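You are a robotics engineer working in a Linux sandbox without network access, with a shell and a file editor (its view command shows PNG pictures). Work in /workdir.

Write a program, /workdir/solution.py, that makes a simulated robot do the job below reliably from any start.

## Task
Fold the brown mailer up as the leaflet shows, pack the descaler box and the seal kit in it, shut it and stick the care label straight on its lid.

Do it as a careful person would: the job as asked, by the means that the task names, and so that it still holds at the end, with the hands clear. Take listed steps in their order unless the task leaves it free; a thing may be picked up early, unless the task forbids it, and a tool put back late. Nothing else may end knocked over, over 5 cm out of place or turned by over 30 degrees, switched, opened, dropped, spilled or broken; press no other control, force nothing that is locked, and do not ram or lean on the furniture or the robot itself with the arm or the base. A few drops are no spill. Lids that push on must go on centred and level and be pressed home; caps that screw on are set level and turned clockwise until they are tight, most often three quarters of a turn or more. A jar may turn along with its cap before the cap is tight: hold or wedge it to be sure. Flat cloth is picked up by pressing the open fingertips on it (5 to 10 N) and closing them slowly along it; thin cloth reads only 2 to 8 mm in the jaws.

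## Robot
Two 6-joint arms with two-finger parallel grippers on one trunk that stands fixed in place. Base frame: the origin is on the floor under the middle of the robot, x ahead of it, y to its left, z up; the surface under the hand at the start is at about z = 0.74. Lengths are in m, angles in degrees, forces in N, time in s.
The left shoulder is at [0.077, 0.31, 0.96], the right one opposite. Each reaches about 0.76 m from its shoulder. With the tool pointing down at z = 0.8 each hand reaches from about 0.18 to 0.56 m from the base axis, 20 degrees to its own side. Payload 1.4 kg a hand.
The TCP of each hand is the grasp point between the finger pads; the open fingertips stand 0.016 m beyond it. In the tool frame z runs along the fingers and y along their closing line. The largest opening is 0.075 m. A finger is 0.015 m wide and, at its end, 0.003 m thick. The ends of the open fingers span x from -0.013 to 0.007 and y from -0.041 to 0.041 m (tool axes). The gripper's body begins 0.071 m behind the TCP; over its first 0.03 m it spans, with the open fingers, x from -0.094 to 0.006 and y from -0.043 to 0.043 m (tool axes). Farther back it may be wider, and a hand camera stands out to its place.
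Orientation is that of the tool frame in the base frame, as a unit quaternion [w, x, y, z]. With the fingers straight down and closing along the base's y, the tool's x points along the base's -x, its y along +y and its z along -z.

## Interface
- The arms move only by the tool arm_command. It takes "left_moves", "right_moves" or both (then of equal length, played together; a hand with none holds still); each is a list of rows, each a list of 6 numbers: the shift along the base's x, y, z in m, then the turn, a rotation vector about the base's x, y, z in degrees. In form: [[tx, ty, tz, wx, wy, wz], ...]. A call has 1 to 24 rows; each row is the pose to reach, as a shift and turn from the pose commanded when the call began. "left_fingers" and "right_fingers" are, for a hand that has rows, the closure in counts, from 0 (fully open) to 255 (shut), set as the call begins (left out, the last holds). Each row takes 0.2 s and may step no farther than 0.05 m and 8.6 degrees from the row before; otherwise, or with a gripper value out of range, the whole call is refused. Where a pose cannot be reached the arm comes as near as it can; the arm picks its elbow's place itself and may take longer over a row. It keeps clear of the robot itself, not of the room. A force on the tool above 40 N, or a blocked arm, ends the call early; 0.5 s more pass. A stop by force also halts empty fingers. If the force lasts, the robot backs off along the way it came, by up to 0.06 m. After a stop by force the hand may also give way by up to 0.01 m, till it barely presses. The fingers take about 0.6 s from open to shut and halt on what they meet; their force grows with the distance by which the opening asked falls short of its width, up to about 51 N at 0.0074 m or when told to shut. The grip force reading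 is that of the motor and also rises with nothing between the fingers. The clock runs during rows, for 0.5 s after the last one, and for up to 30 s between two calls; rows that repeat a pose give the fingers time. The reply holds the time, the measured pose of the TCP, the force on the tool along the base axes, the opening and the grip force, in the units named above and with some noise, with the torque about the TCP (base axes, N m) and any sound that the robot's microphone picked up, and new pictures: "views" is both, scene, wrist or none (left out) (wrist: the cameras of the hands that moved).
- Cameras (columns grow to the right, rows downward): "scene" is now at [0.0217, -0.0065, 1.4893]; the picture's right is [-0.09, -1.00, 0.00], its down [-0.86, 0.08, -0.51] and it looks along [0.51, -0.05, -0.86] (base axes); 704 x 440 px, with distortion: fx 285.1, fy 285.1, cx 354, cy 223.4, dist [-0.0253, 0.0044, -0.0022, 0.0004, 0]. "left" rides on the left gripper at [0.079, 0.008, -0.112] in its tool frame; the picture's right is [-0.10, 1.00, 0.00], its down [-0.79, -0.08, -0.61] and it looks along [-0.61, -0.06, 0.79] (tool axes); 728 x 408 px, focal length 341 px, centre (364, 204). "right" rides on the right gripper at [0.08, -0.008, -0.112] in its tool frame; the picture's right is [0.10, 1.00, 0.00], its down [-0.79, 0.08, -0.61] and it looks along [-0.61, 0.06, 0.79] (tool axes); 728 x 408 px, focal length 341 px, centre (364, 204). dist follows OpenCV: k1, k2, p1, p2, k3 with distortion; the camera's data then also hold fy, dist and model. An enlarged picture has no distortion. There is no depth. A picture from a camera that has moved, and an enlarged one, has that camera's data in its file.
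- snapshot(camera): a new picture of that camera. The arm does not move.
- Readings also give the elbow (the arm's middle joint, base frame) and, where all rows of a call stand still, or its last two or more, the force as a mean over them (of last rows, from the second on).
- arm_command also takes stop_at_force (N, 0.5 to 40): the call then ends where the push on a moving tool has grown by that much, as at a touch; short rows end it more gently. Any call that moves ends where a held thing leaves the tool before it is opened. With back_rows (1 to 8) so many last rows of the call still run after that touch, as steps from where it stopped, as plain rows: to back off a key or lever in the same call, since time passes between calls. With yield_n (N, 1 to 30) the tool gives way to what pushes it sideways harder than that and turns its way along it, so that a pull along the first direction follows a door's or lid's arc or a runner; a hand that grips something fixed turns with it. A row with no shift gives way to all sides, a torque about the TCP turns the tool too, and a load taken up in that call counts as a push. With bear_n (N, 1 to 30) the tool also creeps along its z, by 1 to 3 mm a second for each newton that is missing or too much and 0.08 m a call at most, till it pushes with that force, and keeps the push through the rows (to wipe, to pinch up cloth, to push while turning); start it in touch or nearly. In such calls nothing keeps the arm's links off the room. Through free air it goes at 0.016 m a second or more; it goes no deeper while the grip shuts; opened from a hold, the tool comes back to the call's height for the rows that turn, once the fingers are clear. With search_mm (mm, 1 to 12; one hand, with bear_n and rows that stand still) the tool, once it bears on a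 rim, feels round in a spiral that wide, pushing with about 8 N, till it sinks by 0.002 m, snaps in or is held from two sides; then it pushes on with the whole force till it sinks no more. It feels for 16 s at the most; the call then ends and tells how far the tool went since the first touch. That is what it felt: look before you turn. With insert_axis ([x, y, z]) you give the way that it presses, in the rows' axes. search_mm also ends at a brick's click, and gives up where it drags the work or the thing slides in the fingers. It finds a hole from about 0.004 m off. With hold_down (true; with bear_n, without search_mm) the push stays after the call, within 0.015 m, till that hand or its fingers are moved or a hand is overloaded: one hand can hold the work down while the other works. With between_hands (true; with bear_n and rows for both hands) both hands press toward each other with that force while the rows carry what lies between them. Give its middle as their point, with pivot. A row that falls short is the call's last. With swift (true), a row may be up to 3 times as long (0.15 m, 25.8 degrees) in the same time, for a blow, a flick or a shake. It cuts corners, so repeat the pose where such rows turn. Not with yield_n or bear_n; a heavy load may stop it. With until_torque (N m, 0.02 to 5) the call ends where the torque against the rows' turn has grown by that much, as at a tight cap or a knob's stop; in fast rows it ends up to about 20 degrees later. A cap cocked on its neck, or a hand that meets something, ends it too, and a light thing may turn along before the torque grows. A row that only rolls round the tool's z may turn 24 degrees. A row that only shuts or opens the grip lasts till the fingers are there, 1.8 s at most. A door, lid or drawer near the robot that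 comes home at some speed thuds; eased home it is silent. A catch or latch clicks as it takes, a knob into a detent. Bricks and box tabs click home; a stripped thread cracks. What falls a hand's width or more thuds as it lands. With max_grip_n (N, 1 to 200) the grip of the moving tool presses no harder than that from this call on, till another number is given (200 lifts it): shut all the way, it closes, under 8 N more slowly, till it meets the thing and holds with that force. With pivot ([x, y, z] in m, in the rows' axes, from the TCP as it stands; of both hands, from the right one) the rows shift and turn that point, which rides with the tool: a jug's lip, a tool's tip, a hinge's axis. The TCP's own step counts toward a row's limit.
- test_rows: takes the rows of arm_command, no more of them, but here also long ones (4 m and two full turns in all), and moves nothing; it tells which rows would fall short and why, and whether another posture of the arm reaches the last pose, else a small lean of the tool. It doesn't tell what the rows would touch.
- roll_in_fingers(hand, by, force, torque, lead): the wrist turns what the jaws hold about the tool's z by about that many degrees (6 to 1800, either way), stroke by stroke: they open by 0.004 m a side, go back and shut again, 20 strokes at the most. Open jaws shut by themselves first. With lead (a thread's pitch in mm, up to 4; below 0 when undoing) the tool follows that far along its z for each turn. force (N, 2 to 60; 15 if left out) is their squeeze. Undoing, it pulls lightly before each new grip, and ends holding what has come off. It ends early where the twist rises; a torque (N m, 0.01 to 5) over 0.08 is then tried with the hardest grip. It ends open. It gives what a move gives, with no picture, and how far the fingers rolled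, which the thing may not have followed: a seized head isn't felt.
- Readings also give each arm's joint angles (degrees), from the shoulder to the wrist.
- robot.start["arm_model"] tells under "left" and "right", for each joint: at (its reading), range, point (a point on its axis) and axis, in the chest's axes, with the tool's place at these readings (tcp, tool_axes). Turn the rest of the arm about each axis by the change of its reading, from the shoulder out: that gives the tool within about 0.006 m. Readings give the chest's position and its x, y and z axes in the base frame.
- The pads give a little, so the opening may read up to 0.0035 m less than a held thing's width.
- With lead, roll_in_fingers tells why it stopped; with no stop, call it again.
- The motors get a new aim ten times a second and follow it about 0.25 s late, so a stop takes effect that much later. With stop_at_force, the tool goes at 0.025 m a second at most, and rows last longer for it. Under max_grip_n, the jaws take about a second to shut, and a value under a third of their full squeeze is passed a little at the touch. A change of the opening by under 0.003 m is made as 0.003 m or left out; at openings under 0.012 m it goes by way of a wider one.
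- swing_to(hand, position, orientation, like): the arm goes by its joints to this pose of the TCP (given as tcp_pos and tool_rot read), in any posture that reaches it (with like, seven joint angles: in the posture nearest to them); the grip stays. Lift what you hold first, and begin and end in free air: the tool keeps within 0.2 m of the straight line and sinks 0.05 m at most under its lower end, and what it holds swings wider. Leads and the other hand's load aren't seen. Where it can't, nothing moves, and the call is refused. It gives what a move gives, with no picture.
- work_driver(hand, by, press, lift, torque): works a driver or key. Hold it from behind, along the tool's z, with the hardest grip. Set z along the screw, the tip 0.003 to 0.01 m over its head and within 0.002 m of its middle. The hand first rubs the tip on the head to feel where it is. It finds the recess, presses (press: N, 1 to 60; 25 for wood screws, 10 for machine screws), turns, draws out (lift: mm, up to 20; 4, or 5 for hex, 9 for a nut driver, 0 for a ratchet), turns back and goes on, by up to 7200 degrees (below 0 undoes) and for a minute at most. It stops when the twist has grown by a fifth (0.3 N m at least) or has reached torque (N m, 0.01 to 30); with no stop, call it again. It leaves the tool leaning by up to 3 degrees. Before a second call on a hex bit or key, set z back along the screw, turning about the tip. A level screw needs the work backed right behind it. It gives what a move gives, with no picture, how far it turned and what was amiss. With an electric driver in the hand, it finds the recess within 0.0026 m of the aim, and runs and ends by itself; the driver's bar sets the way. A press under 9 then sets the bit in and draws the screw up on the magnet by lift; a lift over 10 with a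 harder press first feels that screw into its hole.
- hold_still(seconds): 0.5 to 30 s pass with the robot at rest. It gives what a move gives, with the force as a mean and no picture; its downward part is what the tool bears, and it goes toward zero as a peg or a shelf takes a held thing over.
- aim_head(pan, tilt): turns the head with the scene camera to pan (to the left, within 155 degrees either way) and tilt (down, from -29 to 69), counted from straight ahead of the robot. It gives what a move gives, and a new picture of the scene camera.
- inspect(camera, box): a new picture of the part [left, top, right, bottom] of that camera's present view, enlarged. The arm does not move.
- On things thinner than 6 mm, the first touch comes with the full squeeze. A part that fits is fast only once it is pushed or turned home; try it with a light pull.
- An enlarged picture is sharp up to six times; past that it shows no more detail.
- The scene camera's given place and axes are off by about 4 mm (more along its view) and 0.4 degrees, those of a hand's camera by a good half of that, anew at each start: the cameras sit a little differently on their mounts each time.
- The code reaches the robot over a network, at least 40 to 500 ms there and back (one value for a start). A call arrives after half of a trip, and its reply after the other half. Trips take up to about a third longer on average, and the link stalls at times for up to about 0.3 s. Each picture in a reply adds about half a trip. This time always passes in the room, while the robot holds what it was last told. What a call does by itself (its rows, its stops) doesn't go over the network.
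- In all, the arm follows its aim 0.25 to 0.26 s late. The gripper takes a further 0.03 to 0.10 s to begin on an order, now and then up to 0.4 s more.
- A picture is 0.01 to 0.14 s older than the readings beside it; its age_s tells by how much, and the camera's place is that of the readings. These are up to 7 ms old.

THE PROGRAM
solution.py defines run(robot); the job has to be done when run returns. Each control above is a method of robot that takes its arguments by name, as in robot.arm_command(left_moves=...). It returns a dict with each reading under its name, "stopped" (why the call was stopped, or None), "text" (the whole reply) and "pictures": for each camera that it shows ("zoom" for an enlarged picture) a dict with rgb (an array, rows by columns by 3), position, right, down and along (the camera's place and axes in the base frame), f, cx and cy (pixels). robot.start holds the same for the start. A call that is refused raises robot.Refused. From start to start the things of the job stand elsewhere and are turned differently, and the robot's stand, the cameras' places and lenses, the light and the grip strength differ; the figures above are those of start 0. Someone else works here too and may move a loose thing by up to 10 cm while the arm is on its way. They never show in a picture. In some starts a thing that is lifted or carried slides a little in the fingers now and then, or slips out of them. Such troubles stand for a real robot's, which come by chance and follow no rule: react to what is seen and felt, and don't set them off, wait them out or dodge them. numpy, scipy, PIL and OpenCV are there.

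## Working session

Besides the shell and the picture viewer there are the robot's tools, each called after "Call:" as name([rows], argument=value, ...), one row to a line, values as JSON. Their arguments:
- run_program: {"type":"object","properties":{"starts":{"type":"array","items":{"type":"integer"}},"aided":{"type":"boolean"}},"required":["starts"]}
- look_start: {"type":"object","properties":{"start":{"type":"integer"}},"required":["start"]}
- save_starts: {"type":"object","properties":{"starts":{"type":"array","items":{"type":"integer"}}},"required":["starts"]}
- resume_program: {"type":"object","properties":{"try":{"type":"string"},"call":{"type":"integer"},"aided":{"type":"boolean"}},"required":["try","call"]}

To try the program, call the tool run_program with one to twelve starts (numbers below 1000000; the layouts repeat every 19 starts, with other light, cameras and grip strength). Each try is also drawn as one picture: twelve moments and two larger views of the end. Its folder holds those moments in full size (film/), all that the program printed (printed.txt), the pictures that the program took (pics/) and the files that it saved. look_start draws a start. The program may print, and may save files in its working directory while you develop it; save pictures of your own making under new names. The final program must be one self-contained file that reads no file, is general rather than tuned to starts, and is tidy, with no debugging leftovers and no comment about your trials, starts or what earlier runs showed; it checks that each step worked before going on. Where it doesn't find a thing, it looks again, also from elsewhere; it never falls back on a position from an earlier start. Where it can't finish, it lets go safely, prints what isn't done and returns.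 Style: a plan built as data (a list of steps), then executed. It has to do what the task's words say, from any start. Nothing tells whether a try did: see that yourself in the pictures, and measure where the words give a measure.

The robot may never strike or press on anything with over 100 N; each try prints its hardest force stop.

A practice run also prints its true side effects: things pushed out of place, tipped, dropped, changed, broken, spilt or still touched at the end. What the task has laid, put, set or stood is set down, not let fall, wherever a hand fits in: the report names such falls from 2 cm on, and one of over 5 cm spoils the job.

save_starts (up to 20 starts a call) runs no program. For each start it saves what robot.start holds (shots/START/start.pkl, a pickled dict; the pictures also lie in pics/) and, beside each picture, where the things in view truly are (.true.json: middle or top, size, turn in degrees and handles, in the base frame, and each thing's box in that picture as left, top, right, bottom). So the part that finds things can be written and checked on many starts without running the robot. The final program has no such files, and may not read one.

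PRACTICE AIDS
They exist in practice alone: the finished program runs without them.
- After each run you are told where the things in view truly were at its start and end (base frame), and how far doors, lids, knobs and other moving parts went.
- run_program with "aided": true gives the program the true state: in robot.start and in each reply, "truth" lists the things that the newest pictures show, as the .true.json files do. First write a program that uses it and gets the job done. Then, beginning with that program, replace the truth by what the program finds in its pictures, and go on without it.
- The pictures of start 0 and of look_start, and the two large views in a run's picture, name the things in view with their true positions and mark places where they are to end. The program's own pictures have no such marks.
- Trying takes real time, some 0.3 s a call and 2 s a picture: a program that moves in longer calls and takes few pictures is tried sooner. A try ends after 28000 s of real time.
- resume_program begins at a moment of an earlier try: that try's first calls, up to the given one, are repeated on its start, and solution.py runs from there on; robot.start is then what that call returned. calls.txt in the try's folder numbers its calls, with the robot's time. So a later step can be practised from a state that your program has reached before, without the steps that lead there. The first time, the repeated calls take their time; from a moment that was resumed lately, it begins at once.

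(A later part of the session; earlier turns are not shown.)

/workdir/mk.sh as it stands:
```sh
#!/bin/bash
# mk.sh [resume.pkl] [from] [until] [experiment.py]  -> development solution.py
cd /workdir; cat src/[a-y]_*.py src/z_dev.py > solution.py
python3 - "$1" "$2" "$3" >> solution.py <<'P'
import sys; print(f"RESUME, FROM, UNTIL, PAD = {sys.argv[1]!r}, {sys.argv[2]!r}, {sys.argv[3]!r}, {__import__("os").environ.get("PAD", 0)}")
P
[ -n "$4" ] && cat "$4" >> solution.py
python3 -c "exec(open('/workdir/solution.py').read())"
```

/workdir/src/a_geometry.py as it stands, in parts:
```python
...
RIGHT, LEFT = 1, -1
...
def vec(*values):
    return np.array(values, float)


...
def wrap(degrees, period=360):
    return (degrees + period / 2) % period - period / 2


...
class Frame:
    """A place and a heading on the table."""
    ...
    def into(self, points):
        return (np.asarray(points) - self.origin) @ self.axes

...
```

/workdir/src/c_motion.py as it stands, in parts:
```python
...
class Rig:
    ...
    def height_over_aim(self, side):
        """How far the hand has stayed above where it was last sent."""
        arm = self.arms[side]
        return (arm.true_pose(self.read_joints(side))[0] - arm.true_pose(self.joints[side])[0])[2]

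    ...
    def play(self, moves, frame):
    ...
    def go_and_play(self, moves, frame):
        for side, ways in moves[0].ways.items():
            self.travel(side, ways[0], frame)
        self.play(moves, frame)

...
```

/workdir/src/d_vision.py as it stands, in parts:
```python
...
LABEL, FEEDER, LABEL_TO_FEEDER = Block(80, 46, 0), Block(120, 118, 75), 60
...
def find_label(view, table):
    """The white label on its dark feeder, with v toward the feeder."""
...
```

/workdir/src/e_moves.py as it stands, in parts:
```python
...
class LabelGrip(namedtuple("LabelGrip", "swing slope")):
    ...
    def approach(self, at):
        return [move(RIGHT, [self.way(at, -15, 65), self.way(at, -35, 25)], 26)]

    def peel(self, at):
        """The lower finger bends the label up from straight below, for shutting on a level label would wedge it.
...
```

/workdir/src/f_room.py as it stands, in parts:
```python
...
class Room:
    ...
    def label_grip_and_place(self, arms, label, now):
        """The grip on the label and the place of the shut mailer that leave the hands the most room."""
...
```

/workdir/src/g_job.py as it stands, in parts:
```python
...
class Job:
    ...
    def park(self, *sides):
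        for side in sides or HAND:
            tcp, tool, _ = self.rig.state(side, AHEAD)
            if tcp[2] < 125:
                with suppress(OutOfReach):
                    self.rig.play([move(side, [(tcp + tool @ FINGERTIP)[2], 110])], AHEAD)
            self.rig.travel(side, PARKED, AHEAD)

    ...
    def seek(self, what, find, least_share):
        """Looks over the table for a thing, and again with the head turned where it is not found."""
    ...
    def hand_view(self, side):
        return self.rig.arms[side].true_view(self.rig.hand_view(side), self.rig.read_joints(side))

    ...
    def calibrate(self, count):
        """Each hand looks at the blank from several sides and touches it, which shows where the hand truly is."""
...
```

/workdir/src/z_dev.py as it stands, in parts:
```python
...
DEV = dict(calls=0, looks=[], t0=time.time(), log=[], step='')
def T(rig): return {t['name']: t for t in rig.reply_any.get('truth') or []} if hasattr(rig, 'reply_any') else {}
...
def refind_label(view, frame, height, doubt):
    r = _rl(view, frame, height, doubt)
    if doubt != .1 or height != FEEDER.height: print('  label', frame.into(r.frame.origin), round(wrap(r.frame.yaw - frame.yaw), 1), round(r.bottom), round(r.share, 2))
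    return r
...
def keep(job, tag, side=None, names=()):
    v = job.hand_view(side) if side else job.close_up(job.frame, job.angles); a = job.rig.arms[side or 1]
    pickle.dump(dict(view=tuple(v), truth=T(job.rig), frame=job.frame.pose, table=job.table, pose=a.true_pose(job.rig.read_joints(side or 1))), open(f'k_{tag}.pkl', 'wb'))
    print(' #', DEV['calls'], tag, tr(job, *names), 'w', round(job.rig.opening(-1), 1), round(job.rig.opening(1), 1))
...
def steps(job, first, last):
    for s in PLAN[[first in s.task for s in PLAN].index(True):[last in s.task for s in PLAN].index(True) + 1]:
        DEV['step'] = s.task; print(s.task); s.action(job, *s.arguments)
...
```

```bash
cd /workdir && cat > exp/lab3.py <<'E'
def experiment(job):
    out=[]
    try:
        rig=job.rig; seed=int(abs(rig.robot.start['pictures']['scene']['position'][0])*1e4)
        steps(job,'find the blank','true up'); job.calibrate(8)
        job.park()
        label = job.seek("care label", lambda view: find_label(view, job.table), .65)
        grip, place = job.room.label_grip_and_place(job.rig.arms, label, Frame(380,-20,-88))
        grip = grip._replace(slope=max(grip.slope,40))
        rig.go_and_play(grip.approach(FEEDER.height * Z), label)
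        found = refind_label(job.hand_view(RIGHT), label, FEEDER.height, 5)
        L0=T(rig)['care label']; F0=Frame(*np.array(L0['centre'][:2])*1000,L0['yaw'])
        err=ERRS[seed%len(ERRS)]
        out.append(f'{tuple(grip)} e{err}')
        ms=grip.peel(vec(0,0,found.bottom+err)); last=ms.pop(); w=last.ways[RIGHT]
        ms+=[last._replace(ways={RIGHT:w[:3]}),last._replace(ways={RIGHT:w[3:]})]
        for i,m in enumerate(ms):
            try: rig.play([m],found.frame)
            except Trouble as e: out.append(str(e)[:40])
            t=T(rig); L=t.get('care label'); Fd=t.get('label feeder')
            if L and i: l=F0.into(np.array(L['centre'])*1000-(0,0,815)); out.append(f"{rig.height_over_aim(1):.0f}:{l[2]:.0f}"+(f"t{L['tilt']}" if L['tilt'] else '')+(' FD' if Fd and (Fd['tilt'] or abs(F0.into(np.array(Fd['centre'])*1000)[1]-60)>3) else ''))
            if i>=len(ms)-3: keep(job,f'p{len(ms)-i}',RIGHT)
        out.append(f"v{l[1]:.0f} y{wrap(L['yaw']-F0.yaw):.0f}")
    except Exception: out.append(traceback.format_exc()[-400:])
    DEV['say']=' '.join(out)
ERRS=(-1.5,0,1.5)
E
PAD=1900 ./mk.sh "" "" "" exp/lab3.py; python3 -c "print([s for s in range(440,560) if s%19==2],[s for s in range(440,500) if s%19 in(0,11,18)])"
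```

```text
[458, 477, 496, 515, 534, 553] [448, 455, 456, 467, 474, 475, 486, 493, 494]
```

Call:
run_program(starts=[401,420,439,458,477,496,418,456,410,429,455,474], aided=true)

```text
start 401: the program ran to its end; ended at 198 s after 81 calls; force stops 0; side effects: cs label is still touched; picture: runs/121_start401/film.png
truly, at the start (base frame, m): brown mailer middle [0.33, -0.107, 0.741], turned -94.0 degrees; descaler box middle [0.275, 0.246, 0.757], turned -111.0 degrees; brown mailer inside top [0.334, -0.107, 0.742], turned -94.0 degrees; seal kit middle [0.355, 0.22, 0.757], turned -106.0 degrees; care label middle [0.321, -0.427, 0.815], turned -99.0 degrees; brown mailer right outer wall middle [0.323, -0.217, 0.741], turned to -0.0 degrees (shut 90.0, open 0.0); brown mailer right wall top middle [0.32, -0.248, 0.741], turned to -0.0 degrees (shut 90.0, open 0.0); brown mailer left front ear middle [0.264, -0.004, 0.741], turned to -0.0 degrees (shut 90.0, open 0.0); brown mailer right inner wall middle [0.318, -0.278, 0.741], turned to -0.0 degrees (shut 90.0, open 0.0); brown mailer right back ear middle [0.396, -0.21, 0.741], turned to 0.0 degrees (shut 90.0, open 0.0); brown mailer left wall top middle [0.34, 0.034, 0.741], turned to -0.0 degrees (shut 90.0, open 0.0); brown mailer left inner wall middle [0.342, 0.065, 0.741], turned to -0.0 degrees (shut 90.0, open 0.0); brown mailer right front ear middle [0.25, -0.2, 0.741], turned to -0.0 degrees (shut 90.0, open 0.0); brown mailer left outer wall middle [0.338, 0.003, 0.741], turned to -0.0 degrees (shut 90.0, open 0.0); brown mailer back wall middle [0.405, -0.112, 0.741], turned to -0.0 degrees (shut 90.0, open 0.0); brown mailer front wall middle [0.256, -0.102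, 0.741], turned to 0.0 degrees (shut 90.0, open 0.0)
truly, at the end (base frame, m): brown mailer middle [0.33, -0.107, 0.741], turned -94.0 degrees; descaler box middle [0.275, 0.246, 0.757], turned -111.0 degrees; brown mailer inside top [0.334, -0.107, 0.742], turned -94.0 degrees; seal kit middle [0.355, 0.22, 0.757], turned -106.0 degrees; care label middle [0.314, -0.429, 0.875], turned -99.0 degrees; label feeder middle [0.381, -0.437, 0.777], turned -99.0 degrees; brown mailer right inner wall middle [0.318, -0.278, 0.741], turned to -0.0 degrees (shut 90.0, open 0.0); brown mailer right wall top middle [0.321, -0.248, 0.741], turned to -0.0 degrees (shut 90.0, open 0.0); brown mailer right outer wall middle [0.323, -0.216, 0.741], turned to 0.0 degrees (shut 90.0, open 0.0); brown mailer right front ear middle [0.251, -0.2, 0.741], turned to -0.0 degrees (shut 90.0, open 0.0); brown mailer right back ear middle [0.397, -0.21, 0.741], turned to 0.1 degrees (shut 90.0, open 0.0); trim ring middle [0.481, 0.44, 0.758], turned -90.0 degrees; trim ring middle [0.481, 0.37, 0.758], turned -90.0 degrees; care set board middle [0.315, 0.233, 0.744], turned -108.0 degrees; brown mailer right lid wing middle [0.473, -0.211, 0.741], turned to 0.1 degrees (shut 90.0, open 0.0); panel dial middle [0.529, 0.44, 0.756], turned -90.0 degrees
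truly, parts that move: brown mailer right outer wall turns from 90 (shut) to 0 (open) degrees: -0 at the start, -0 to -0 on the way, 0 at the end; brown mailer right wall top turns from 90 (shut) to 0 (open) degrees: -0 at the start, -0 to -0 on the way, -0 at the end; brown mailer left front ear turns from 90 (shut) to 0 (open) degrees: -0 at the start, -0 to -0 on the way, 0 at the end; brown mailer right inner wall turns from 90 (shut) to 0 (open) degrees: -0 at the start, -0 to -0 on the way, -0 at the end; brown mailer right back ear turns from 90 (shut) to 0 (open) degrees: 0 at the start, 0 to 0.1 on the way, 0.1 at the end; brown mailer left wall top turns from 90 (shut) to 0 (open) degrees: -0 at the start, -0 to 0.1 on the way, 0.1 at the end; brown mailer left inner wall turns from 90 (shut) to 0 (open) degrees: -0 at the start, -0 to -0 on the way, -0 at the end; brown mailer right front ear turns from 90 (shut) to 0 (open) degrees: -0 at the start, -0 to -0 on the way, -0 at the end
 [ 329.2 -104.7  -94.4] e[-0.8  2.3 -0.4] s0.95 
  label [ 0.9 -1.6  0. ] 0.6 77 0.99
 h0.7 h0.7 h0.8 h0.2 h-1.0 h-1.0 h-0.5 # 77 p3 seal [-326.    1.   17.] y-12 t0 desc [-346.  -81.   17.] y-17 t0 care [322.  17.  78.] y-5 t0 w 0.0 5.9
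 h1.1 # 79 p2 seal [-326.    1.   17.] y-12 t0 desc [-346.  -81.   17.] y-17 t0 care [322.  17.  80.] y-5 t0 w 0.0 0.0
 h1.2 # 81 p1 seal [-326.    1.   17.] y-12 t0 desc [-346.  -81.   17.] y-17 t0 care [324.  10. 135.] y-5 t36 w 0.0 0.0
MOVED

============================================================================================================================================================================================================================================================================================================================================================================================================================================================================================================================================================================================================================================================================================================================================================================================================================================================================================================================================================================================================================================================================================================================================================================================================================================================================================================================================================================================================================================================================================================================================================================================================================================================================================================================================================================================================================================================================================================================================================================
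 DONE calls 81 real 143 sim 197.4 clicks 0 retries [] (0, 40) e0 1:3 1:5 1:3 0:4 -1:3 -1:4 -1:3 1:5 1:60t36 v-7 y0

start 420: the program ran to its end; ended at 192 s after 81 calls; force stops 0; side effects: cs label is still touched; picture: runs/121_start420/film.png
truly, at the start (base frame, m): brown mailer middle [0.33, -0.107, 0.741], turned -94.0 degrees; descaler box middle [0.275, 0.246, 0.757], turned -111.0 degrees; brown mailer inside top [0.334, -0.107, 0.742], turned -94.0 degrees; seal kit middle [0.355, 0.22, 0.757], turned -106.0 degrees; care label middle [0.321, -0.427, 0.815], turned -99.0 degrees; brown mailer left front ear middle [0.264, -0.004, 0.741], turned to -0.0 degrees (shut 90.0, open 0.0); brown mailer left wall top middle [0.34, 0.034, 0.741], turned to -0.0 degrees (shut 90.0, open 0.0); brown mailer left inner wall middle [0.342, 0.065, 0.741], turned to -0.0 degrees (shut 90.0, open 0.0); brown mailer left outer wall middle [0.338, 0.003, 0.741], turned to -0.0 degrees (shut 90.0, open 0.0); brown mailer front wall middle [0.256, -0.102, 0.741], turned to 0.0 degrees (shut 90.0, open 0.0); brown mailer right front ear middle [0.25, -0.2, 0.741], turned to -0.0 degrees (shut 90.0, open 0.0); brown mailer left back ear middle [0.41, -0.014, 0.741], turned to 0.0 degrees (shut 90.0, open 0.0); brown mailer right outer wall middle [0.323, -0.217, 0.741], turned to -0.0 degrees (shut 90.0, open 0.0); brown mailer right wall top middle [0.32, -0.248, 0.741], turned to -0.0 degrees (shut 90.0, open 0.0); care set board middle [0.315, 0.233, 0.744], turned -108.0 degrees; brown mailer right inner wall middle [0.318, -0.278, 0.741], turned to -0.0 degrees (shut 90.0, open 0.0)
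truly, at the end (base frame, m): brown mailer middle [0.33, -0.107, 0.741], turned -94.0 degrees; descaler box middle [0.275, 0.246, 0.757], turned -111.0 degrees; brown mailer inside top [0.334, -0.107, 0.742], turned -94.0 degrees; seal kit middle [0.355, 0.22, 0.757], turned -106.0 degrees; care label middle [0.318, -0.427, 0.882], turned -99.0 degrees; label feeder middle [0.365, -0.438, 0.777], turned -99.0 degrees; brown mailer right inner wall middle [0.318, -0.278, 0.741], turned to -0.0 degrees (shut 90.0, open 0.0); brown mailer right wall top middle [0.32, -0.248, 0.741], turned to -0.0 degrees (shut 90.0, open 0.0); brown mailer right outer wall middle [0.323, -0.216, 0.741], turned to 0.0 degrees (shut 90.0, open 0.0); brown mailer right front ear middle [0.25, -0.2, 0.741], turned to -0.0 degrees (shut 90.0, open 0.0); trim ring middle [0.481, 0.44, 0.758], turned -90.0 degrees; brown mailer right back ear middle [0.396, -0.21, 0.741], turned to 0.1 degrees (shut 90.0, open 0.0); trim ring middle [0.481, 0.37, 0.758], turned -90.0 degrees; care set board middle [0.315, 0.233, 0.744], turned -108.0 degrees; panel dial middle [0.529, 0.44, 0.756], turned -90.0 degrees; brown mailer right lid wing middle [0.473, -0.211, 0.741], turned to 0.1 degrees (shut 90.0, open 0.0)
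truly, parts that move: brown mailer left front ear turns from 90 (shut) to 0 (open) degrees: -0 at the start, -0 to -0 on the way, 0 at the end; brown mailer left wall top turns from 90 (shut) to 0 (open) degrees: -0 at the start, -0 to 0.2 on the way, 0.2 at the end; brown mailer left inner wall turns from 90 (shut) to 0 (open) degrees: -0 at the start, -0 to -0 on the way, 0 at the end; brown mailer left outer wall turns from 90 (shut) to 0 (open) degrees: -0 at the start, -0 to -0 on the way, -0 at the end; brown mailer front wall turns from 90 (shut) to 0 (open) degrees: 0 at the start, 0 to 0 on the way, 0 at the end; brown mailer right front ear turns from 90 (shut) to 0 (open) degrees: -0 at the start, -0 to -0 on the way, -0 at the end; brown mailer left back ear turns from 90 (shut) to 0 (open) degrees: 0 at the start, 0 to 0.1 on the way, 0.1 at the end; brown mailer right outer wall turns from 90 (shut) to 0 (open) degrees: -0 at the start, -0 to -0 on the way, 0 at the end
h-1.1 h-2.0 h-0.9 h-1.0 h-0.3 # 77 p3 seal [-325.    3.   17.] y-12 t0 desc [-345.  -78.   17.] y-17 t0 care [322.  16.  79.] y-5 t0 w 0.0 5.9
 h-0.4 # 79 p2 seal [-325.    3.   17.] y-12 t0 desc [-345.  -78.   17.] y-17 t0 care [322.  16.  80.] y-5 t0 w 0.0 0.4
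 h-1.4 # 81 p1 seal [-325.    3.   17.] y-12 t0 desc [-345.  -78.   17.] y-17 t0 care [323.  10. 142.] y-5 t3 w 0.0 0.4
MOVED
  #80 label feeder [-16.  -1.   0.] near 136 in true up the scene camera

============================================================================================================================================================================================================================================================================================================================================================================================================================================================================================================================================================================================================================================================================================================================================================================================================================================================================================================================================================================================================================================================================================================================================================================================================================================================================================================================================================================================================================================================================================================================================================================================================================================================================================================================================================================================================================================================================================================================================================================
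 DONE calls 81 real 155 sim 191.3 clicks 0 retries [] (28, 40) e1.5 1:5 -0:5t1 -1:0t15 -2:2t11 -1:0t18 -1:5 -0:4 -0:5 -1:67t3 FD v-3 y0

start 439: the program ran to its end; ended at 182 s after 80 calls; force stops 0; side effects: cs label is still touched; picture: runs/121_start439/film.png
truly, at the start (base frame, m): brown mailer middle [0.33, -0.107, 0.741], turned -94.0 degrees; descaler box middle [0.275, 0.246, 0.757], turned -111.0 degrees; brown mailer inside top [0.334, -0.107, 0.742], turned -94.0 degrees; seal kit middle [0.355, 0.22, 0.757], turned -106.0 degrees; care label middle [0.321, -0.427, 0.815], turned -99.0 degrees; brown mailer right outer wall middle [0.323, -0.217, 0.741], turned to -0.0 degrees (shut 90.0, open 0.0); brown mailer right wall top middle [0.32, -0.248, 0.741], turned to -0.0 degrees (shut 90.0, open 0.0); brown mailer right inner wall middle [0.318, -0.278, 0.741], turned to -0.0 degrees (shut 90.0, open 0.0); brown mailer right back ear middle [0.396, -0.21, 0.741], turned to 0.0 degrees (shut 90.0, open 0.0); brown mailer right front ear middle [0.25, -0.2, 0.741], turned to -0.0 degrees (shut 90.0, open 0.0); brown mailer left inner wall middle [0.342, 0.065, 0.741], turned to -0.0 degrees (shut 90.0, open 0.0); brown mailer left wall top middle [0.34, 0.034, 0.741], turned to -0.0 degrees (shut 90.0, open 0.0); brown mailer back wall middle [0.405, -0.112, 0.741], turned to -0.0 degrees (shut 90.0, open 0.0); brown mailer front wall middle [0.256, -0.102, 0.741], turned to 0.0 degrees (shut 90.0, open 0.0); brown mailer left outer wall middle [0.338, 0.003, 0.741], turned to -0.0 degrees (shut 90.0, open 0.0); brown mailer right lid wing middle [0.473, -0.211, 0.741], turned to 0.0 degrees (shut 90.0, open 0.0)
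truly, at the end (base frame, m): brown mailer middle [0.331, -0.107, 0.741], turned -94.0 degrees; descaler box middle [0.275, 0.246, 0.757], turned -111.0 degrees; brown mailer inside top [0.335, -0.107, 0.742], turned -94.0 degrees; seal kit middle [0.355, 0.22, 0.757], turned -106.0 degrees; care label middle [0.313, -0.428, 0.873], turned -99.0 degrees; label feeder middle [0.381, -0.437, 0.777], turned -99.0 degrees; brown mailer right inner wall middle [0.319, -0.278, 0.741], turned to -0.0 degrees (shut 90.0, open 0.0); brown mailer right wall top middle [0.321, -0.248, 0.741], turned to -0.0 degrees (shut 90.0, open 0.0); brown mailer right outer wall middle [0.323, -0.216, 0.741], turned to -0.0 degrees (shut 90.0, open 0.0); brown mailer right front ear middle [0.251, -0.199, 0.741], turned to -0.0 degrees (shut 90.0, open 0.0); brown mailer right back ear middle [0.397, -0.21, 0.741], turned to 0.1 degrees (shut 90.0, open 0.0); trim ring middle [0.481, 0.44, 0.758], turned -90.0 degrees; trim ring middle [0.481, 0.37, 0.758], turned -90.0 degrees; care set board middle [0.315, 0.233, 0.744], turned -108.0 degrees; brown mailer right lid wing middle [0.473, -0.211, 0.741], turned to 0.1 degrees (shut 90.0, open 0.0); panel dial middle [0.529, 0.44, 0.756], turned -90.0 degrees
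truly, parts that move: brown mailer right outer wall turns from 90 (shut) to 0 (open) degrees: -0 at the start, -0 to -0 on the way, -0 at the end; brown mailer right wall top turns from 90 (shut) to 0 (open) degrees: -0 at the start, -0 to -0 on the way, -0 at the end; brown mailer right inner wall turns from 90 (shut) to 0 (open) degrees: -0 at the start, -0 to -0 on the way, -0 at the end; brown mailer right back ear turns from 90 (shut) to 0 (open) degrees: 0 at the start, 0 to 0.1 on the way, 0.1 at the end; brown mailer right front ear turns from 90 (shut) to 0 (open) degrees: -0 at the start, -0 to -0 on the way, -0 at the end; brown mailer left inner wall turns from 90 (shut) to 0 (open) degrees: -0 at the start, -0 to -0 on the way, -0 at the end; brown mailer left wall top turns from 90 (shut) to 0 (open) degrees: -0 at the start, -0 to 0.1 on the way, 0.1 at the end; brown mailer back wall turns from 90 (shut) to 0 (open) degrees: -0 at the start, -0 to -0 on the way, 0 at the end
 -94.4] e[ 2.2 -0.1 -0.4] s0.90 
  label [ 0.7 -2.7  0. ] 0.7 77 1.0
 h0.5 h0.4 h-0.3 h-0.4 h-0.7 h-1.3 h-0.6 # 76 p3 seal [-328.   -3.   17.] y-12 t0 desc [-348.  -85.   17.] y-17 t0 care [320.  12.  78.] y-5 t3 w 0.0 6.1
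 h-0.5 # 78 p2 seal [-328.   -3.   17.] y-12 t0 desc [-348.  -85.   17.] y-17 t0 care [320.  11.  75.] y-4 t17 w 0.0 0.3
 h0.5 # 80 p1 seal [-328.   -3.   17.] y-12 t0 desc [-348.  -85.   17.] y-17 t0 care [321.   5. 133.] y-5 t35 w 0.0 0.3
MOVED

============================================================================================================================================================================================================================================================================================================================================================================================================================================================================================================================================================================================================================================================================================================================================================================================================================================================================================================================================================================================================================================================================================================================================================================================================================================================================================================================================================================================================================================================================================================================================================================================================================================================================================================================================================================================================================================================================================================================================================================
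 DONE calls 80 real 160 sim 181.4 clicks 0 retries [] (0, 40) e-1.5 0:3 0:5 -0:3 -0:4 -1:2 -1:3t6 -1:3t3 -1:0t17 0:58t35 v-8 y0

start 458: the program ran to its end; ended at 204 s after 81 calls; force stops 0; side effects: cs label is still touched; picture: runs/121_start458/film.png
truly, at the start (base frame, m): brown mailer middle [0.33, -0.107, 0.741], turned -94.0 degrees; descaler box middle [0.275, 0.246, 0.757], turned -111.0 degrees; brown mailer inside top [0.334, -0.107, 0.742], turned -94.0 degrees; seal kit middle [0.355, 0.22, 0.757], turned -106.0 degrees; care label middle [0.321, -0.427, 0.815], turned -99.0 degrees; brown mailer left front ear middle [0.264, -0.004, 0.741], turned to -0.0 degrees (shut 90.0, open 0.0); brown mailer left wall top middle [0.34, 0.034, 0.741], turned to -0.0 degrees (shut 90.0, open 0.0); brown mailer left inner wall middle [0.342, 0.065, 0.741], turned to -0.0 degrees (shut 90.0, open 0.0); brown mailer left outer wall middle [0.338, 0.003, 0.741], turned to -0.0 degrees (shut 90.0, open 0.0); brown mailer front wall middle [0.256, -0.102, 0.741], turned to 0.0 degrees (shut 90.0, open 0.0); brown mailer left back ear middle [0.41, -0.014, 0.741], turned to 0.0 degrees (shut 90.0, open 0.0); brown mailer right front ear middle [0.25, -0.2, 0.741], turned to -0.0 degrees (shut 90.0, open 0.0); brown mailer right outer wall middle [0.323, -0.217, 0.741], turned to -0.0 degrees (shut 90.0, open 0.0); brown mailer right wall top middle [0.32, -0.248, 0.741], turned to -0.0 degrees (shut 90.0, open 0.0); care set board middle [0.315, 0.233, 0.744], turned -108.0 degrees; brown mailer right back ear middle [0.396, -0.21, 0.741], turned to 0.0 degrees (shut 90.0, open 0.0)
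truly, at the end (base frame, m): brown mailer middle [0.33, -0.107, 0.741], turned -94.0 degrees; descaler box middle [0.275, 0.246, 0.757], turned -111.0 degrees; brown mailer inside top [0.334, -0.107, 0.742], turned -94.0 degrees; seal kit middle [0.355, 0.22, 0.757], turned -106.0 degrees; care label middle [0.316, -0.426, 0.877], turned -99.0 degrees; label feeder middle [0.381, -0.437, 0.777], turned -99.0 degrees; brown mailer right inner wall middle [0.318, -0.278, 0.741], turned to -0.0 degrees (shut 90.0, open 0.0); brown mailer right wall top middle [0.32, -0.248, 0.741], turned to -0.0 degrees (shut 90.0, open 0.0); brown mailer right outer wall middle [0.323, -0.216, 0.741], turned to 0.0 degrees (shut 90.0, open 0.0); trim ring middle [0.481, 0.44, 0.758], turned -90.0 degrees; brown mailer right front ear middle [0.25, -0.2, 0.741], turned to -0.0 degrees (shut 90.0, open 0.0); brown mailer right back ear middle [0.396, -0.21, 0.741], turned to 0.1 degrees (shut 90.0, open 0.0); trim ring middle [0.481, 0.37, 0.758], turned -90.0 degrees; care set board middle [0.315, 0.233, 0.744], turned -108.0 degrees; panel dial middle [0.529, 0.44, 0.756], turned -90.0 degrees; brown mailer right lid wing middle [0.473, -0.211, 0.741], turned to 0.1 degrees (shut 90.0, open 0.0)
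truly, parts that move: brown mailer left front ear turns from 90 (shut) to 0 (open) degrees: -0 at the start, -0 to -0 on the way, 0 at the end; brown mailer left wall top turns from 90 (shut) to 0 (open) degrees: -0 at the start, -0 to 0.1 on the way, 0.1 at the end; brown mailer left inner wall turns from 90 (shut) to 0 (open) degrees: -0 at the start, -0 to -0 on the way, -0 at the end; brown mailer left outer wall turns from 90 (shut) to 0 (open) degrees: -0 at the start, -0 to -0 on the way, -0 at the end; brown mailer front wall turns from 90 (shut) to 0 (open) degrees: 0 at the start, 0 to 0 on the way, 0 at the end; brown mailer left back ear turns from 90 (shut) to 0 (open) degrees: 0 at the start, 0 to 0.1 on the way, 0.1 at the end; brown mailer right front ear turns from 90 (shut) to 0 (open) degrees: -0 at the start, -0 to -0 on the way, -0 at the end; brown mailer right outer wall turns from 90 (shut) to 0 (open) degrees: -0 at the start, -0 to -0 on the way, 0 at the end
6  4.7  0.1] s0.94 
  label [ 2.4 -1.1  0. ] 0.5 77 0.99
 h0.7 h2.2 h0.8 h0.3 h-0.4 h-0.2 h0.1 # 77 p3 seal [-323.    3.   17.] y-12 t0 desc [-344.  -78.   17.] y-17 t0 care [322.  13.  74.] y-5 t20 w 0.0 5.9
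 h-0.0 # 79 p2 seal [-323.    3.   17.] y-12 t0 desc [-344.  -78.   17.] y-17 t0 care [322.  15.  77.] y-5 t12 w 0.0 0.3
 h-0.0 # 81 p1 seal [-323.    3.   17.] y-12 t0 desc [-344.  -78.   17.] y-17 t0 care [324.   9. 137.] y-5 t21 w 0.0 0.3
MOVED

============================================================================================================================================================================================================================================================================================================================================================================================================================================================================================================================================================================================================================================================================================================================================================================================================================================================================================================================================================================================================================================================================================================================================================================================================================================================================================================================================================================================================================================================================================================================================================================================================================================================================================================================================================================================================================================================================================================================================================================
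 DONE calls 81 real 163 sim 203.5 clicks 0 retries [] (28, 40) e-1.5 1:3 2:5t2 1:0t17 0:3t8 -0:-1t21 -0:2t10 0:-1t19 -0:1t12 -0:61t21 v-4 y0

start 477: the program ran to its end; ended at 180 s after 81 calls; force stops 0; side effects: cs label is still touched; picture: runs/121_start477/film.png
truly, at the start (base frame, m): brown mailer middle [0.33, -0.107, 0.741], turned -94.0 degrees; descaler box middle [0.275, 0.246, 0.757], turned -111.0 degrees; brown mailer inside top [0.334, -0.107, 0.742], turned -94.0 degrees; seal kit middle [0.355, 0.22, 0.757], turned -106.0 degrees; care label middle [0.321, -0.427, 0.815], turned -99.0 degrees; brown mailer right outer wall middle [0.323, -0.217, 0.741], turned to -0.0 degrees (shut 90.0, open 0.0); brown mailer right back ear middle [0.396, -0.21, 0.741], turned to 0.0 degrees (shut 90.0, open 0.0); brown mailer right wall top middle [0.32, -0.248, 0.741], turned to -0.0 degrees (shut 90.0, open 0.0); brown mailer back wall middle [0.405, -0.112, 0.741], turned to -0.0 degrees (shut 90.0, open 0.0); brown mailer right inner wall middle [0.318, -0.278, 0.741], turned to -0.0 degrees (shut 90.0, open 0.0); brown mailer right front ear middle [0.25, -0.2, 0.741], turned to -0.0 degrees (shut 90.0, open 0.0); brown mailer right lid wing middle [0.473, -0.211, 0.741], turned to 0.0 degrees (shut 90.0, open 0.0); brown mailer front wall middle [0.256, -0.102, 0.741], turned to 0.0 degrees (shut 90.0, open 0.0); brown mailer lid middle [0.479, -0.117, 0.741], turned to -0.0 degrees (shut 90.0, open 0.0); brown mailer left back ear middle [0.41, -0.014, 0.741], turned to 0.0 degrees (shut 90.0, open 0.0); brown mailer left outer wall middle [0.338, 0.003, 0.741], turned to -0.0 degrees (shut 90.0, open 0.0)
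truly, at the end (base frame, m): brown mailer middle [0.33, -0.107, 0.741], turned -94.0 degrees; descaler box middle [0.275, 0.246, 0.757], turned -111.0 degrees; brown mailer inside top [0.334, -0.107, 0.742], turned -94.0 degrees; seal kit middle [0.355, 0.22, 0.757], turned -106.0 degrees; care label middle [0.318, -0.429, 0.879], turned -99.0 degrees; label feeder middle [0.381, -0.437, 0.777], turned -99.0 degrees; brown mailer right inner wall middle [0.318, -0.278, 0.741], turned to -0.0 degrees (shut 90.0, open 0.0); brown mailer right wall top middle [0.32, -0.248, 0.741], turned to -0.0 degrees (shut 90.0, open 0.0); brown mailer right outer wall middle [0.323, -0.216, 0.741], turned to 0.0 degrees (shut 90.0, open 0.0); trim ring middle [0.481, 0.44, 0.758], turned -90.0 degrees; brown mailer right front ear middle [0.25, -0.2, 0.741], turned to -0.0 degrees (shut 90.0, open 0.0); brown mailer right back ear middle [0.396, -0.21, 0.741], turned to 0.1 degrees (shut 90.0, open 0.0); trim ring middle [0.481, 0.37, 0.758], turned -90.0 degrees; care set board middle [0.315, 0.233, 0.744], turned -108.0 degrees; panel dial middle [0.529, 0.44, 0.756], turned -90.0 degrees; panel dial rack middle [0.521, 0.405, 0.749], turned -90.0 degrees
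truly, parts that move: brown mailer right outer wall turns from 90 (shut) to 0 (open) degrees: -0 at the start, -0 to -0 on the way, 0 at the end; brown mailer right back ear turns from 90 (shut) to 0 (open) degrees: 0 at the start, 0 to 0.1 on the way, 0.1 at the end; brown mailer right wall top turns from 90 (shut) to 0 (open) degrees: -0 at the start, -0 to -0 on the way, -0 at the end; brown mailer back wall turns from 90 (shut) to 0 (open) degrees: -0 at the start, -0 to -0 on the way, -0 at the end; brown mailer right inner wall turns from 90 (shut) to 0 (open) degrees: -0 at the start, -0 to -0 on the way, -0 at the end; brown mailer right front ear turns from 90 (shut) to 0 (open) degrees: -0 at the start, -0 to -0 on the way, -0 at the end; brown mailer right lid wing turns from 90 (shut) to 0 (open) degrees: 0 at the start, 0 to 0.1 on the way, 0.1 at the end; brown mailer front wall turns from 90 (shut) to 0 (open) degrees: 0 at the start, 0 to 0 on the way, 0 at the end
1.   -93.7] e[-2.1  6.   0.3] s0.96 
  label [ 2.4 -1.1  0. ] 0.6 78 1.0
 h0.1 h-0.1 h-1.4 h-1.4 h-1.0 h-1.1 h-1.2 # 77 p3 seal [-322.    6.   17.] y-12 t0 desc [-343.  -75.   17.] y-17 t0 care [326.  15.  79.] y-5 t0 w 0.0 6.1
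 h-0.0 # 79 p2 seal [-322.    6.   17.] y-12 t0 desc [-343.  -75.   17.] y-17 t0 care [327.  16.  80.] y-5 t1 w 0.0 0.3
 h1.3 # 81 p1 seal [-322.    6.   17.] y-12 t0 desc [-343.  -75.   17.] y-17 t0 care [328.  11. 140.] y-5 t21 w 0.0 0.3
MOVED

============================================================================================================================================================================================================================================================================================================================================================================================================================================================================================================================================================================================================================================================================================================================================================================================================================================================================================================================================================================================================================================================================================================================================================================================================================================================================================================================================================================================================================================================================================================================================================================================================================================================================================================================================================================================================================================================================================================================================================================
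 DONE calls 81 real 158 sim 179.7 clicks 0 retries [] (28, 40) e1.5 0:4 -0:6 -1:3 -1:5 -1:4 -1:5 -1:4 -0:5t1 1:65t21 v-3 y0

start 496: the program ran to its end; ended at 187 s after 81 calls; force stops 0; side effects: cs label is still touched; picture: runs/121_start496/film.png
truly, at the start (base frame, m): brown mailer middle [0.33, -0.107, 0.741], turned -94.0 degrees; descaler box middle [0.275, 0.246, 0.757], turned -111.0 degrees; brown mailer inside top [0.334, -0.107, 0.742], turned -94.0 degrees; seal kit middle [0.355, 0.22, 0.757], turned -106.0 degrees; care label middle [0.321, -0.427, 0.815], turned -99.0 degrees; brown mailer left front ear middle [0.264, -0.004, 0.741], turned to -0.0 degrees (shut 90.0, open 0.0); brown mailer left wall top middle [0.34, 0.034, 0.741], turned to -0.0 degrees (shut 90.0, open 0.0); brown mailer left inner wall middle [0.342, 0.065, 0.741], turned to -0.0 degrees (shut 90.0, open 0.0); brown mailer left outer wall middle [0.338, 0.003, 0.741], turned to -0.0 degrees (shut 90.0, open 0.0); brown mailer front wall middle [0.256, -0.102, 0.741], turned to 0.0 degrees (shut 90.0, open 0.0); brown mailer right outer wall middle [0.323, -0.217, 0.741], turned to -0.0 degrees (shut 90.0, open 0.0); brown mailer right wall top middle [0.32, -0.248, 0.741], turned to -0.0 degrees (shut 90.0, open 0.0); brown mailer left back ear middle [0.41, -0.014, 0.741], turned to 0.0 degrees (shut 90.0, open 0.0); brown mailer right inner wall middle [0.318, -0.278, 0.741], turned to -0.0 degrees (shut 90.0, open 0.0); brown mailer right front ear middle [0.25, -0.2, 0.741], turned to -0.0 degrees (shut 90.0, open 0.0); brown mailer right back ear middle [0.396, -0.21, 0.741], turned to 0.0 degrees (shut 90.0, open 0.0)
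truly, at the end (base frame, m): brown mailer middle [0.33, -0.107, 0.741], turned -94.0 degrees; descaler box middle [0.275, 0.246, 0.757], turned -111.0 degrees; brown mailer inside top [0.334, -0.107, 0.742], turned -94.0 degrees; seal kit middle [0.355, 0.22, 0.757], turned -106.0 degrees; care label middle [0.315, -0.424, 0.888], turned -95.0 degrees; label feeder middle [0.381, -0.437, 0.777], turned -99.0 degrees; brown mailer right inner wall middle [0.318, -0.278, 0.741], turned to -0.0 degrees (shut 90.0, open 0.0); brown mailer right wall top middle [0.32, -0.248, 0.741], turned to -0.0 degrees (shut 90.0, open 0.0); brown mailer right outer wall middle [0.323, -0.216, 0.741], turned to 0.0 degrees (shut 90.0, open 0.0); brown mailer right front ear middle [0.25, -0.2, 0.741], turned to -0.0 degrees (shut 90.0, open 0.0); trim ring middle [0.481, 0.44, 0.758], turned -90.0 degrees; brown mailer right back ear middle [0.396, -0.21, 0.741], turned to 0.1 degrees (shut 90.0, open 0.0); trim ring middle [0.481, 0.37, 0.758], turned -90.0 degrees; care set board middle [0.315, 0.233, 0.744], turned -108.0 degrees; panel dial middle [0.529, 0.44, 0.756], turned -90.0 degrees; brown mailer right lid wing middle [0.473, -0.211, 0.741], turned to 0.0 degrees (shut 90.0, open 0.0)
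truly, parts that move: brown mailer left front ear turns from 90 (shut) to 0 (open) degrees: -0 at the start, -0 to -0 on the way, 0 at the end; brown mailer left wall top turns from 90 (shut) to 0 (open) degrees: -0 at the start, -0 to 0.2 on the way, 0.2 at the end; brown mailer left inner wall turns from 90 (shut) to 0 (open) degrees: -0 at the start, -0 to -0 on the way, 0 at the end; brown mailer left outer wall turns from 90 (shut) to 0 (open) degrees: -0 at the start, -0 to -0 on the way, -0 at the end; brown mailer front wall turns from 90 (shut) to 0 (open) degrees: 0 at the start, 0 to 0 on the way, 0 at the end; brown mailer right outer wall turns from 90 (shut) to 0 (open) degrees: -0 at the start, -0 to -0 on the way, 0 at the end; brown mailer right wall top turns from 90 (shut) to 0 (open) degrees: -0 at the start, -0 to -0 on the way, -0 at the end; brown mailer left back ear turns from 90 (shut) to 0 (open) degrees: 0 at the start, 0 to 0.1 on the way, 0.1 at the end
[-1.3  1.6 -0.2] s0.95 
  label [ 2.2 -1.2  0. ] 0.3 77 1.0
 h1.3 h0.7 h-1.0 h-1.0 h-0.7 h-0.7 h0.3 # 77 p3 seal [-326.    3.   17.] y-12 t0 desc [-347.  -79.   17.] y-17 t0 care [317.  16.  77.] y7 t14 w 0.0 5.9
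 h1.6 # 79 p2 seal [-326.    3.   17.] y-12 t0 desc [-347.  -79.   17.] y-17 t0 care [319.  17.  84.] y-1 t45 w 0.0 0.3
 h1.2 # 81 p1 seal [-326.    3.   17.] y-12 t0 desc [-347.  -79.   17.] y-17 t0 care [319.   9. 148.] y-1 t44 w 0.0 0.3
MOVED

============================================================================================================================================================================================================================================================================================================================================================================================================================================================================================================================================================================================================================================================================================================================================================================================================================================================================================================================================================================================================================================================================================================================================================================================================================================================================================================================================================================================================================================================================================================================================================================================================================================================================================================================================================================================================================================================================================================================================================================
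 DONE calls 81 real 159 sim 186.3 clicks 0 retries [] (28, 40) e1.5 1:5 1:8t9 -1:2t20 -1:4t16 -1:3t22 -1:5t10 0:2t13 2:9t45 1:72t44 v-6 y4

start 418: the program ran to its end; ended at 184 s after 79 calls; force stops 0; side effects: cs label is still touched; picture: runs/121_start418/film.png
truly, at the start (base frame, m): brown mailer middle [0.326, -0.061, 0.741], turned -56.0 degrees; descaler box middle [0.409, 0.203, 0.757], turned -75.0 degrees; brown mailer inside top [0.329, -0.058, 0.742], turned -56.0 degrees; seal kit middle [0.489, 0.228, 0.757], turned -70.0 degrees; care label middle [0.295, -0.404, 0.815], turned -91.0 degrees; brown mailer front wall middle [0.264, -0.102, 0.741], turned to 0.0 degrees (shut 90.0, open 0.0); trim ring middle [0.481, 0.44, 0.758], turned -90.0 degrees; brown mailer left front ear middle [0.21, -0.02, 0.741], turned to -0.0 degrees (shut 90.0, open 0.0); brown mailer right front ear middle [0.32, -0.183, 0.741], turned to -0.0 degrees (shut 90.0, open 0.0); trim ring middle [0.481, 0.37, 0.758], turned -90.0 degrees; brown mailer left outer wall middle [0.264, 0.03, 0.741], turned to -0.0 degrees (shut 90.0, open 0.0); brown mailer right outer wall middle [0.387, -0.152, 0.741], turned to -0.0 degrees (shut 90.0, open 0.0); brown mailer left wall top middle [0.247, 0.056, 0.741], turned to -0.0 degrees (shut 90.0, open 0.0); brown mailer back wall middle [0.388, -0.019, 0.741], turned to -0.0 degrees (shut 90.0, open 0.0); brown mailer right wall top middle [0.405, -0.178, 0.741], turned to -0.0 degrees (shut 90.0, open 0.0); panel dial middle [0.529, 0.44, 0.756], turned -90.0 degrees
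truly, at the end (base frame, m): brown mailer middle [0.326, -0.061, 0.741], turned -56.0 degrees; descaler box middle [0.409, 0.203, 0.757], turned -75.0 degrees; brown mailer inside top [0.329, -0.058, 0.742], turned -56.0 degrees; seal kit middle [0.489, 0.228, 0.757], turned -70.0 degrees; care label middle [0.291, -0.406, 0.885], turned -92.0 degrees; label feeder middle [0.355, -0.405, 0.777], turned -91.0 degrees; trim ring middle [0.481, 0.44, 0.758], turned -90.0 degrees; brown mailer right front ear middle [0.32, -0.183, 0.741], turned to 0.0 degrees (shut 90.0, open 0.0); trim ring middle [0.481, 0.37, 0.758], turned -90.0 degrees; brown mailer right inner wall middle [0.422, -0.203, 0.741], turned to -0.0 degrees (shut 90.0, open 0.0); brown mailer right wall top middle [0.405, -0.178, 0.741], turned to 0.2 degrees (shut 90.0, open 0.0); panel dial middle [0.529, 0.44, 0.756], turned -90.0 degrees; panel dial rack middle [0.521, 0.405, 0.749], turned -90.0 degrees; brown mailer right outer wall middle [0.387, -0.152, 0.741], turned to -0.0 degrees (shut 90.0, open 0.0); panel dial middle [0.529, 0.37, 0.756], turned -90.0 degrees; brown mailer front wall middle [0.264, -0.102, 0.741], turned to 0.0 degrees (shut 90.0, open 0.0)
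truly, parts that move: brown mailer front wall turns from 90 (shut) to 0 (open) degrees: 0 at the start, 0 to 0 on the way, 0 at the end; brown mailer left front ear turns from 90 (shut) to 0 (open) degrees: -0 at the start, -0 to -0 on the way, -0 at the end; brown mailer right front ear turns from 90 (shut) to 0 (open) degrees: -0 at the start, -0 to -0 on the way, 0 at the end; brown mailer left outer wall turns from 90 (shut) to 0 (open) degrees: -0 at the start, -0 to -0 on the way, -0 at the end; brown mailer right outer wall turns from 90 (shut) to 0 (open) degrees: -0 at the start, -0 to -0 on the way, -0 at the end; brown mailer left wall top turns from 90 (shut) to 0 (open) degrees: -0 at the start, -0 to -0 on the way, -0 at the end; brown mailer back wall turns from 90 (shut) to 0 (open) degrees: -0 at the start, -0 to -0 on the way, -0 at the end; brown mailer right wall top turns from 90 (shut) to 0 (open) degrees: -0 at the start, -0 to 0.2 on the way, 0.2 at the end
8  0.3] s0.96 
  label [ 2.6 -1.2  0. ] 0.4 77 1.0
 h0.7 h1.0 h-0.2 h-0.9 h0.2 h-0.0 h0.4 # 75 p3 seal [-142.  296.   17.] y-14 t0 desc [-167.  216.   17.] y-19 t0 care [ 270. -218.   79.] y-37 t7 w 0.0 6.0
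 h0.1 # 77 p2 seal [-142.  296.   17.] y-14 t0 desc [-167.  216.   17.] y-19 t0 care [ 270. -218.   78.] y-36 t14 w 0.0 0.3
 h2.2 # 79 p1 seal [-142.  296.   17.] y-14 t0 desc [-167.  216.   17.] y-19 t0 care [ 270. -225.  145.] y-36 t8 w 0.0 0.3
MOVED

============================================================================================================================================================================================================================================================================================================================================================================================================================================================================================================================================================================================================================================================================================================================================================================================================================================================================================================================================================================================================================================================================================================================================================================================================================================================================================================================================================================================================================================================================================================================================================================================================================================================================================================================================================================================================================================================================================================================================================================
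 DONE calls 79 real 160 sim 183.2 clicks 0 retries [] (28, 40) e1.5 1:4 1:6t6 -0:2t10 -1:10t17 0:9t16 -0:6t12 0:5t9 0:3t14 2:70t9 v-4 y-1

start 456: the program ran to its end; ended at 177 s after 79 calls; force stops 0; side effects: cs label is still touched; picture: runs/121_start456/film.png
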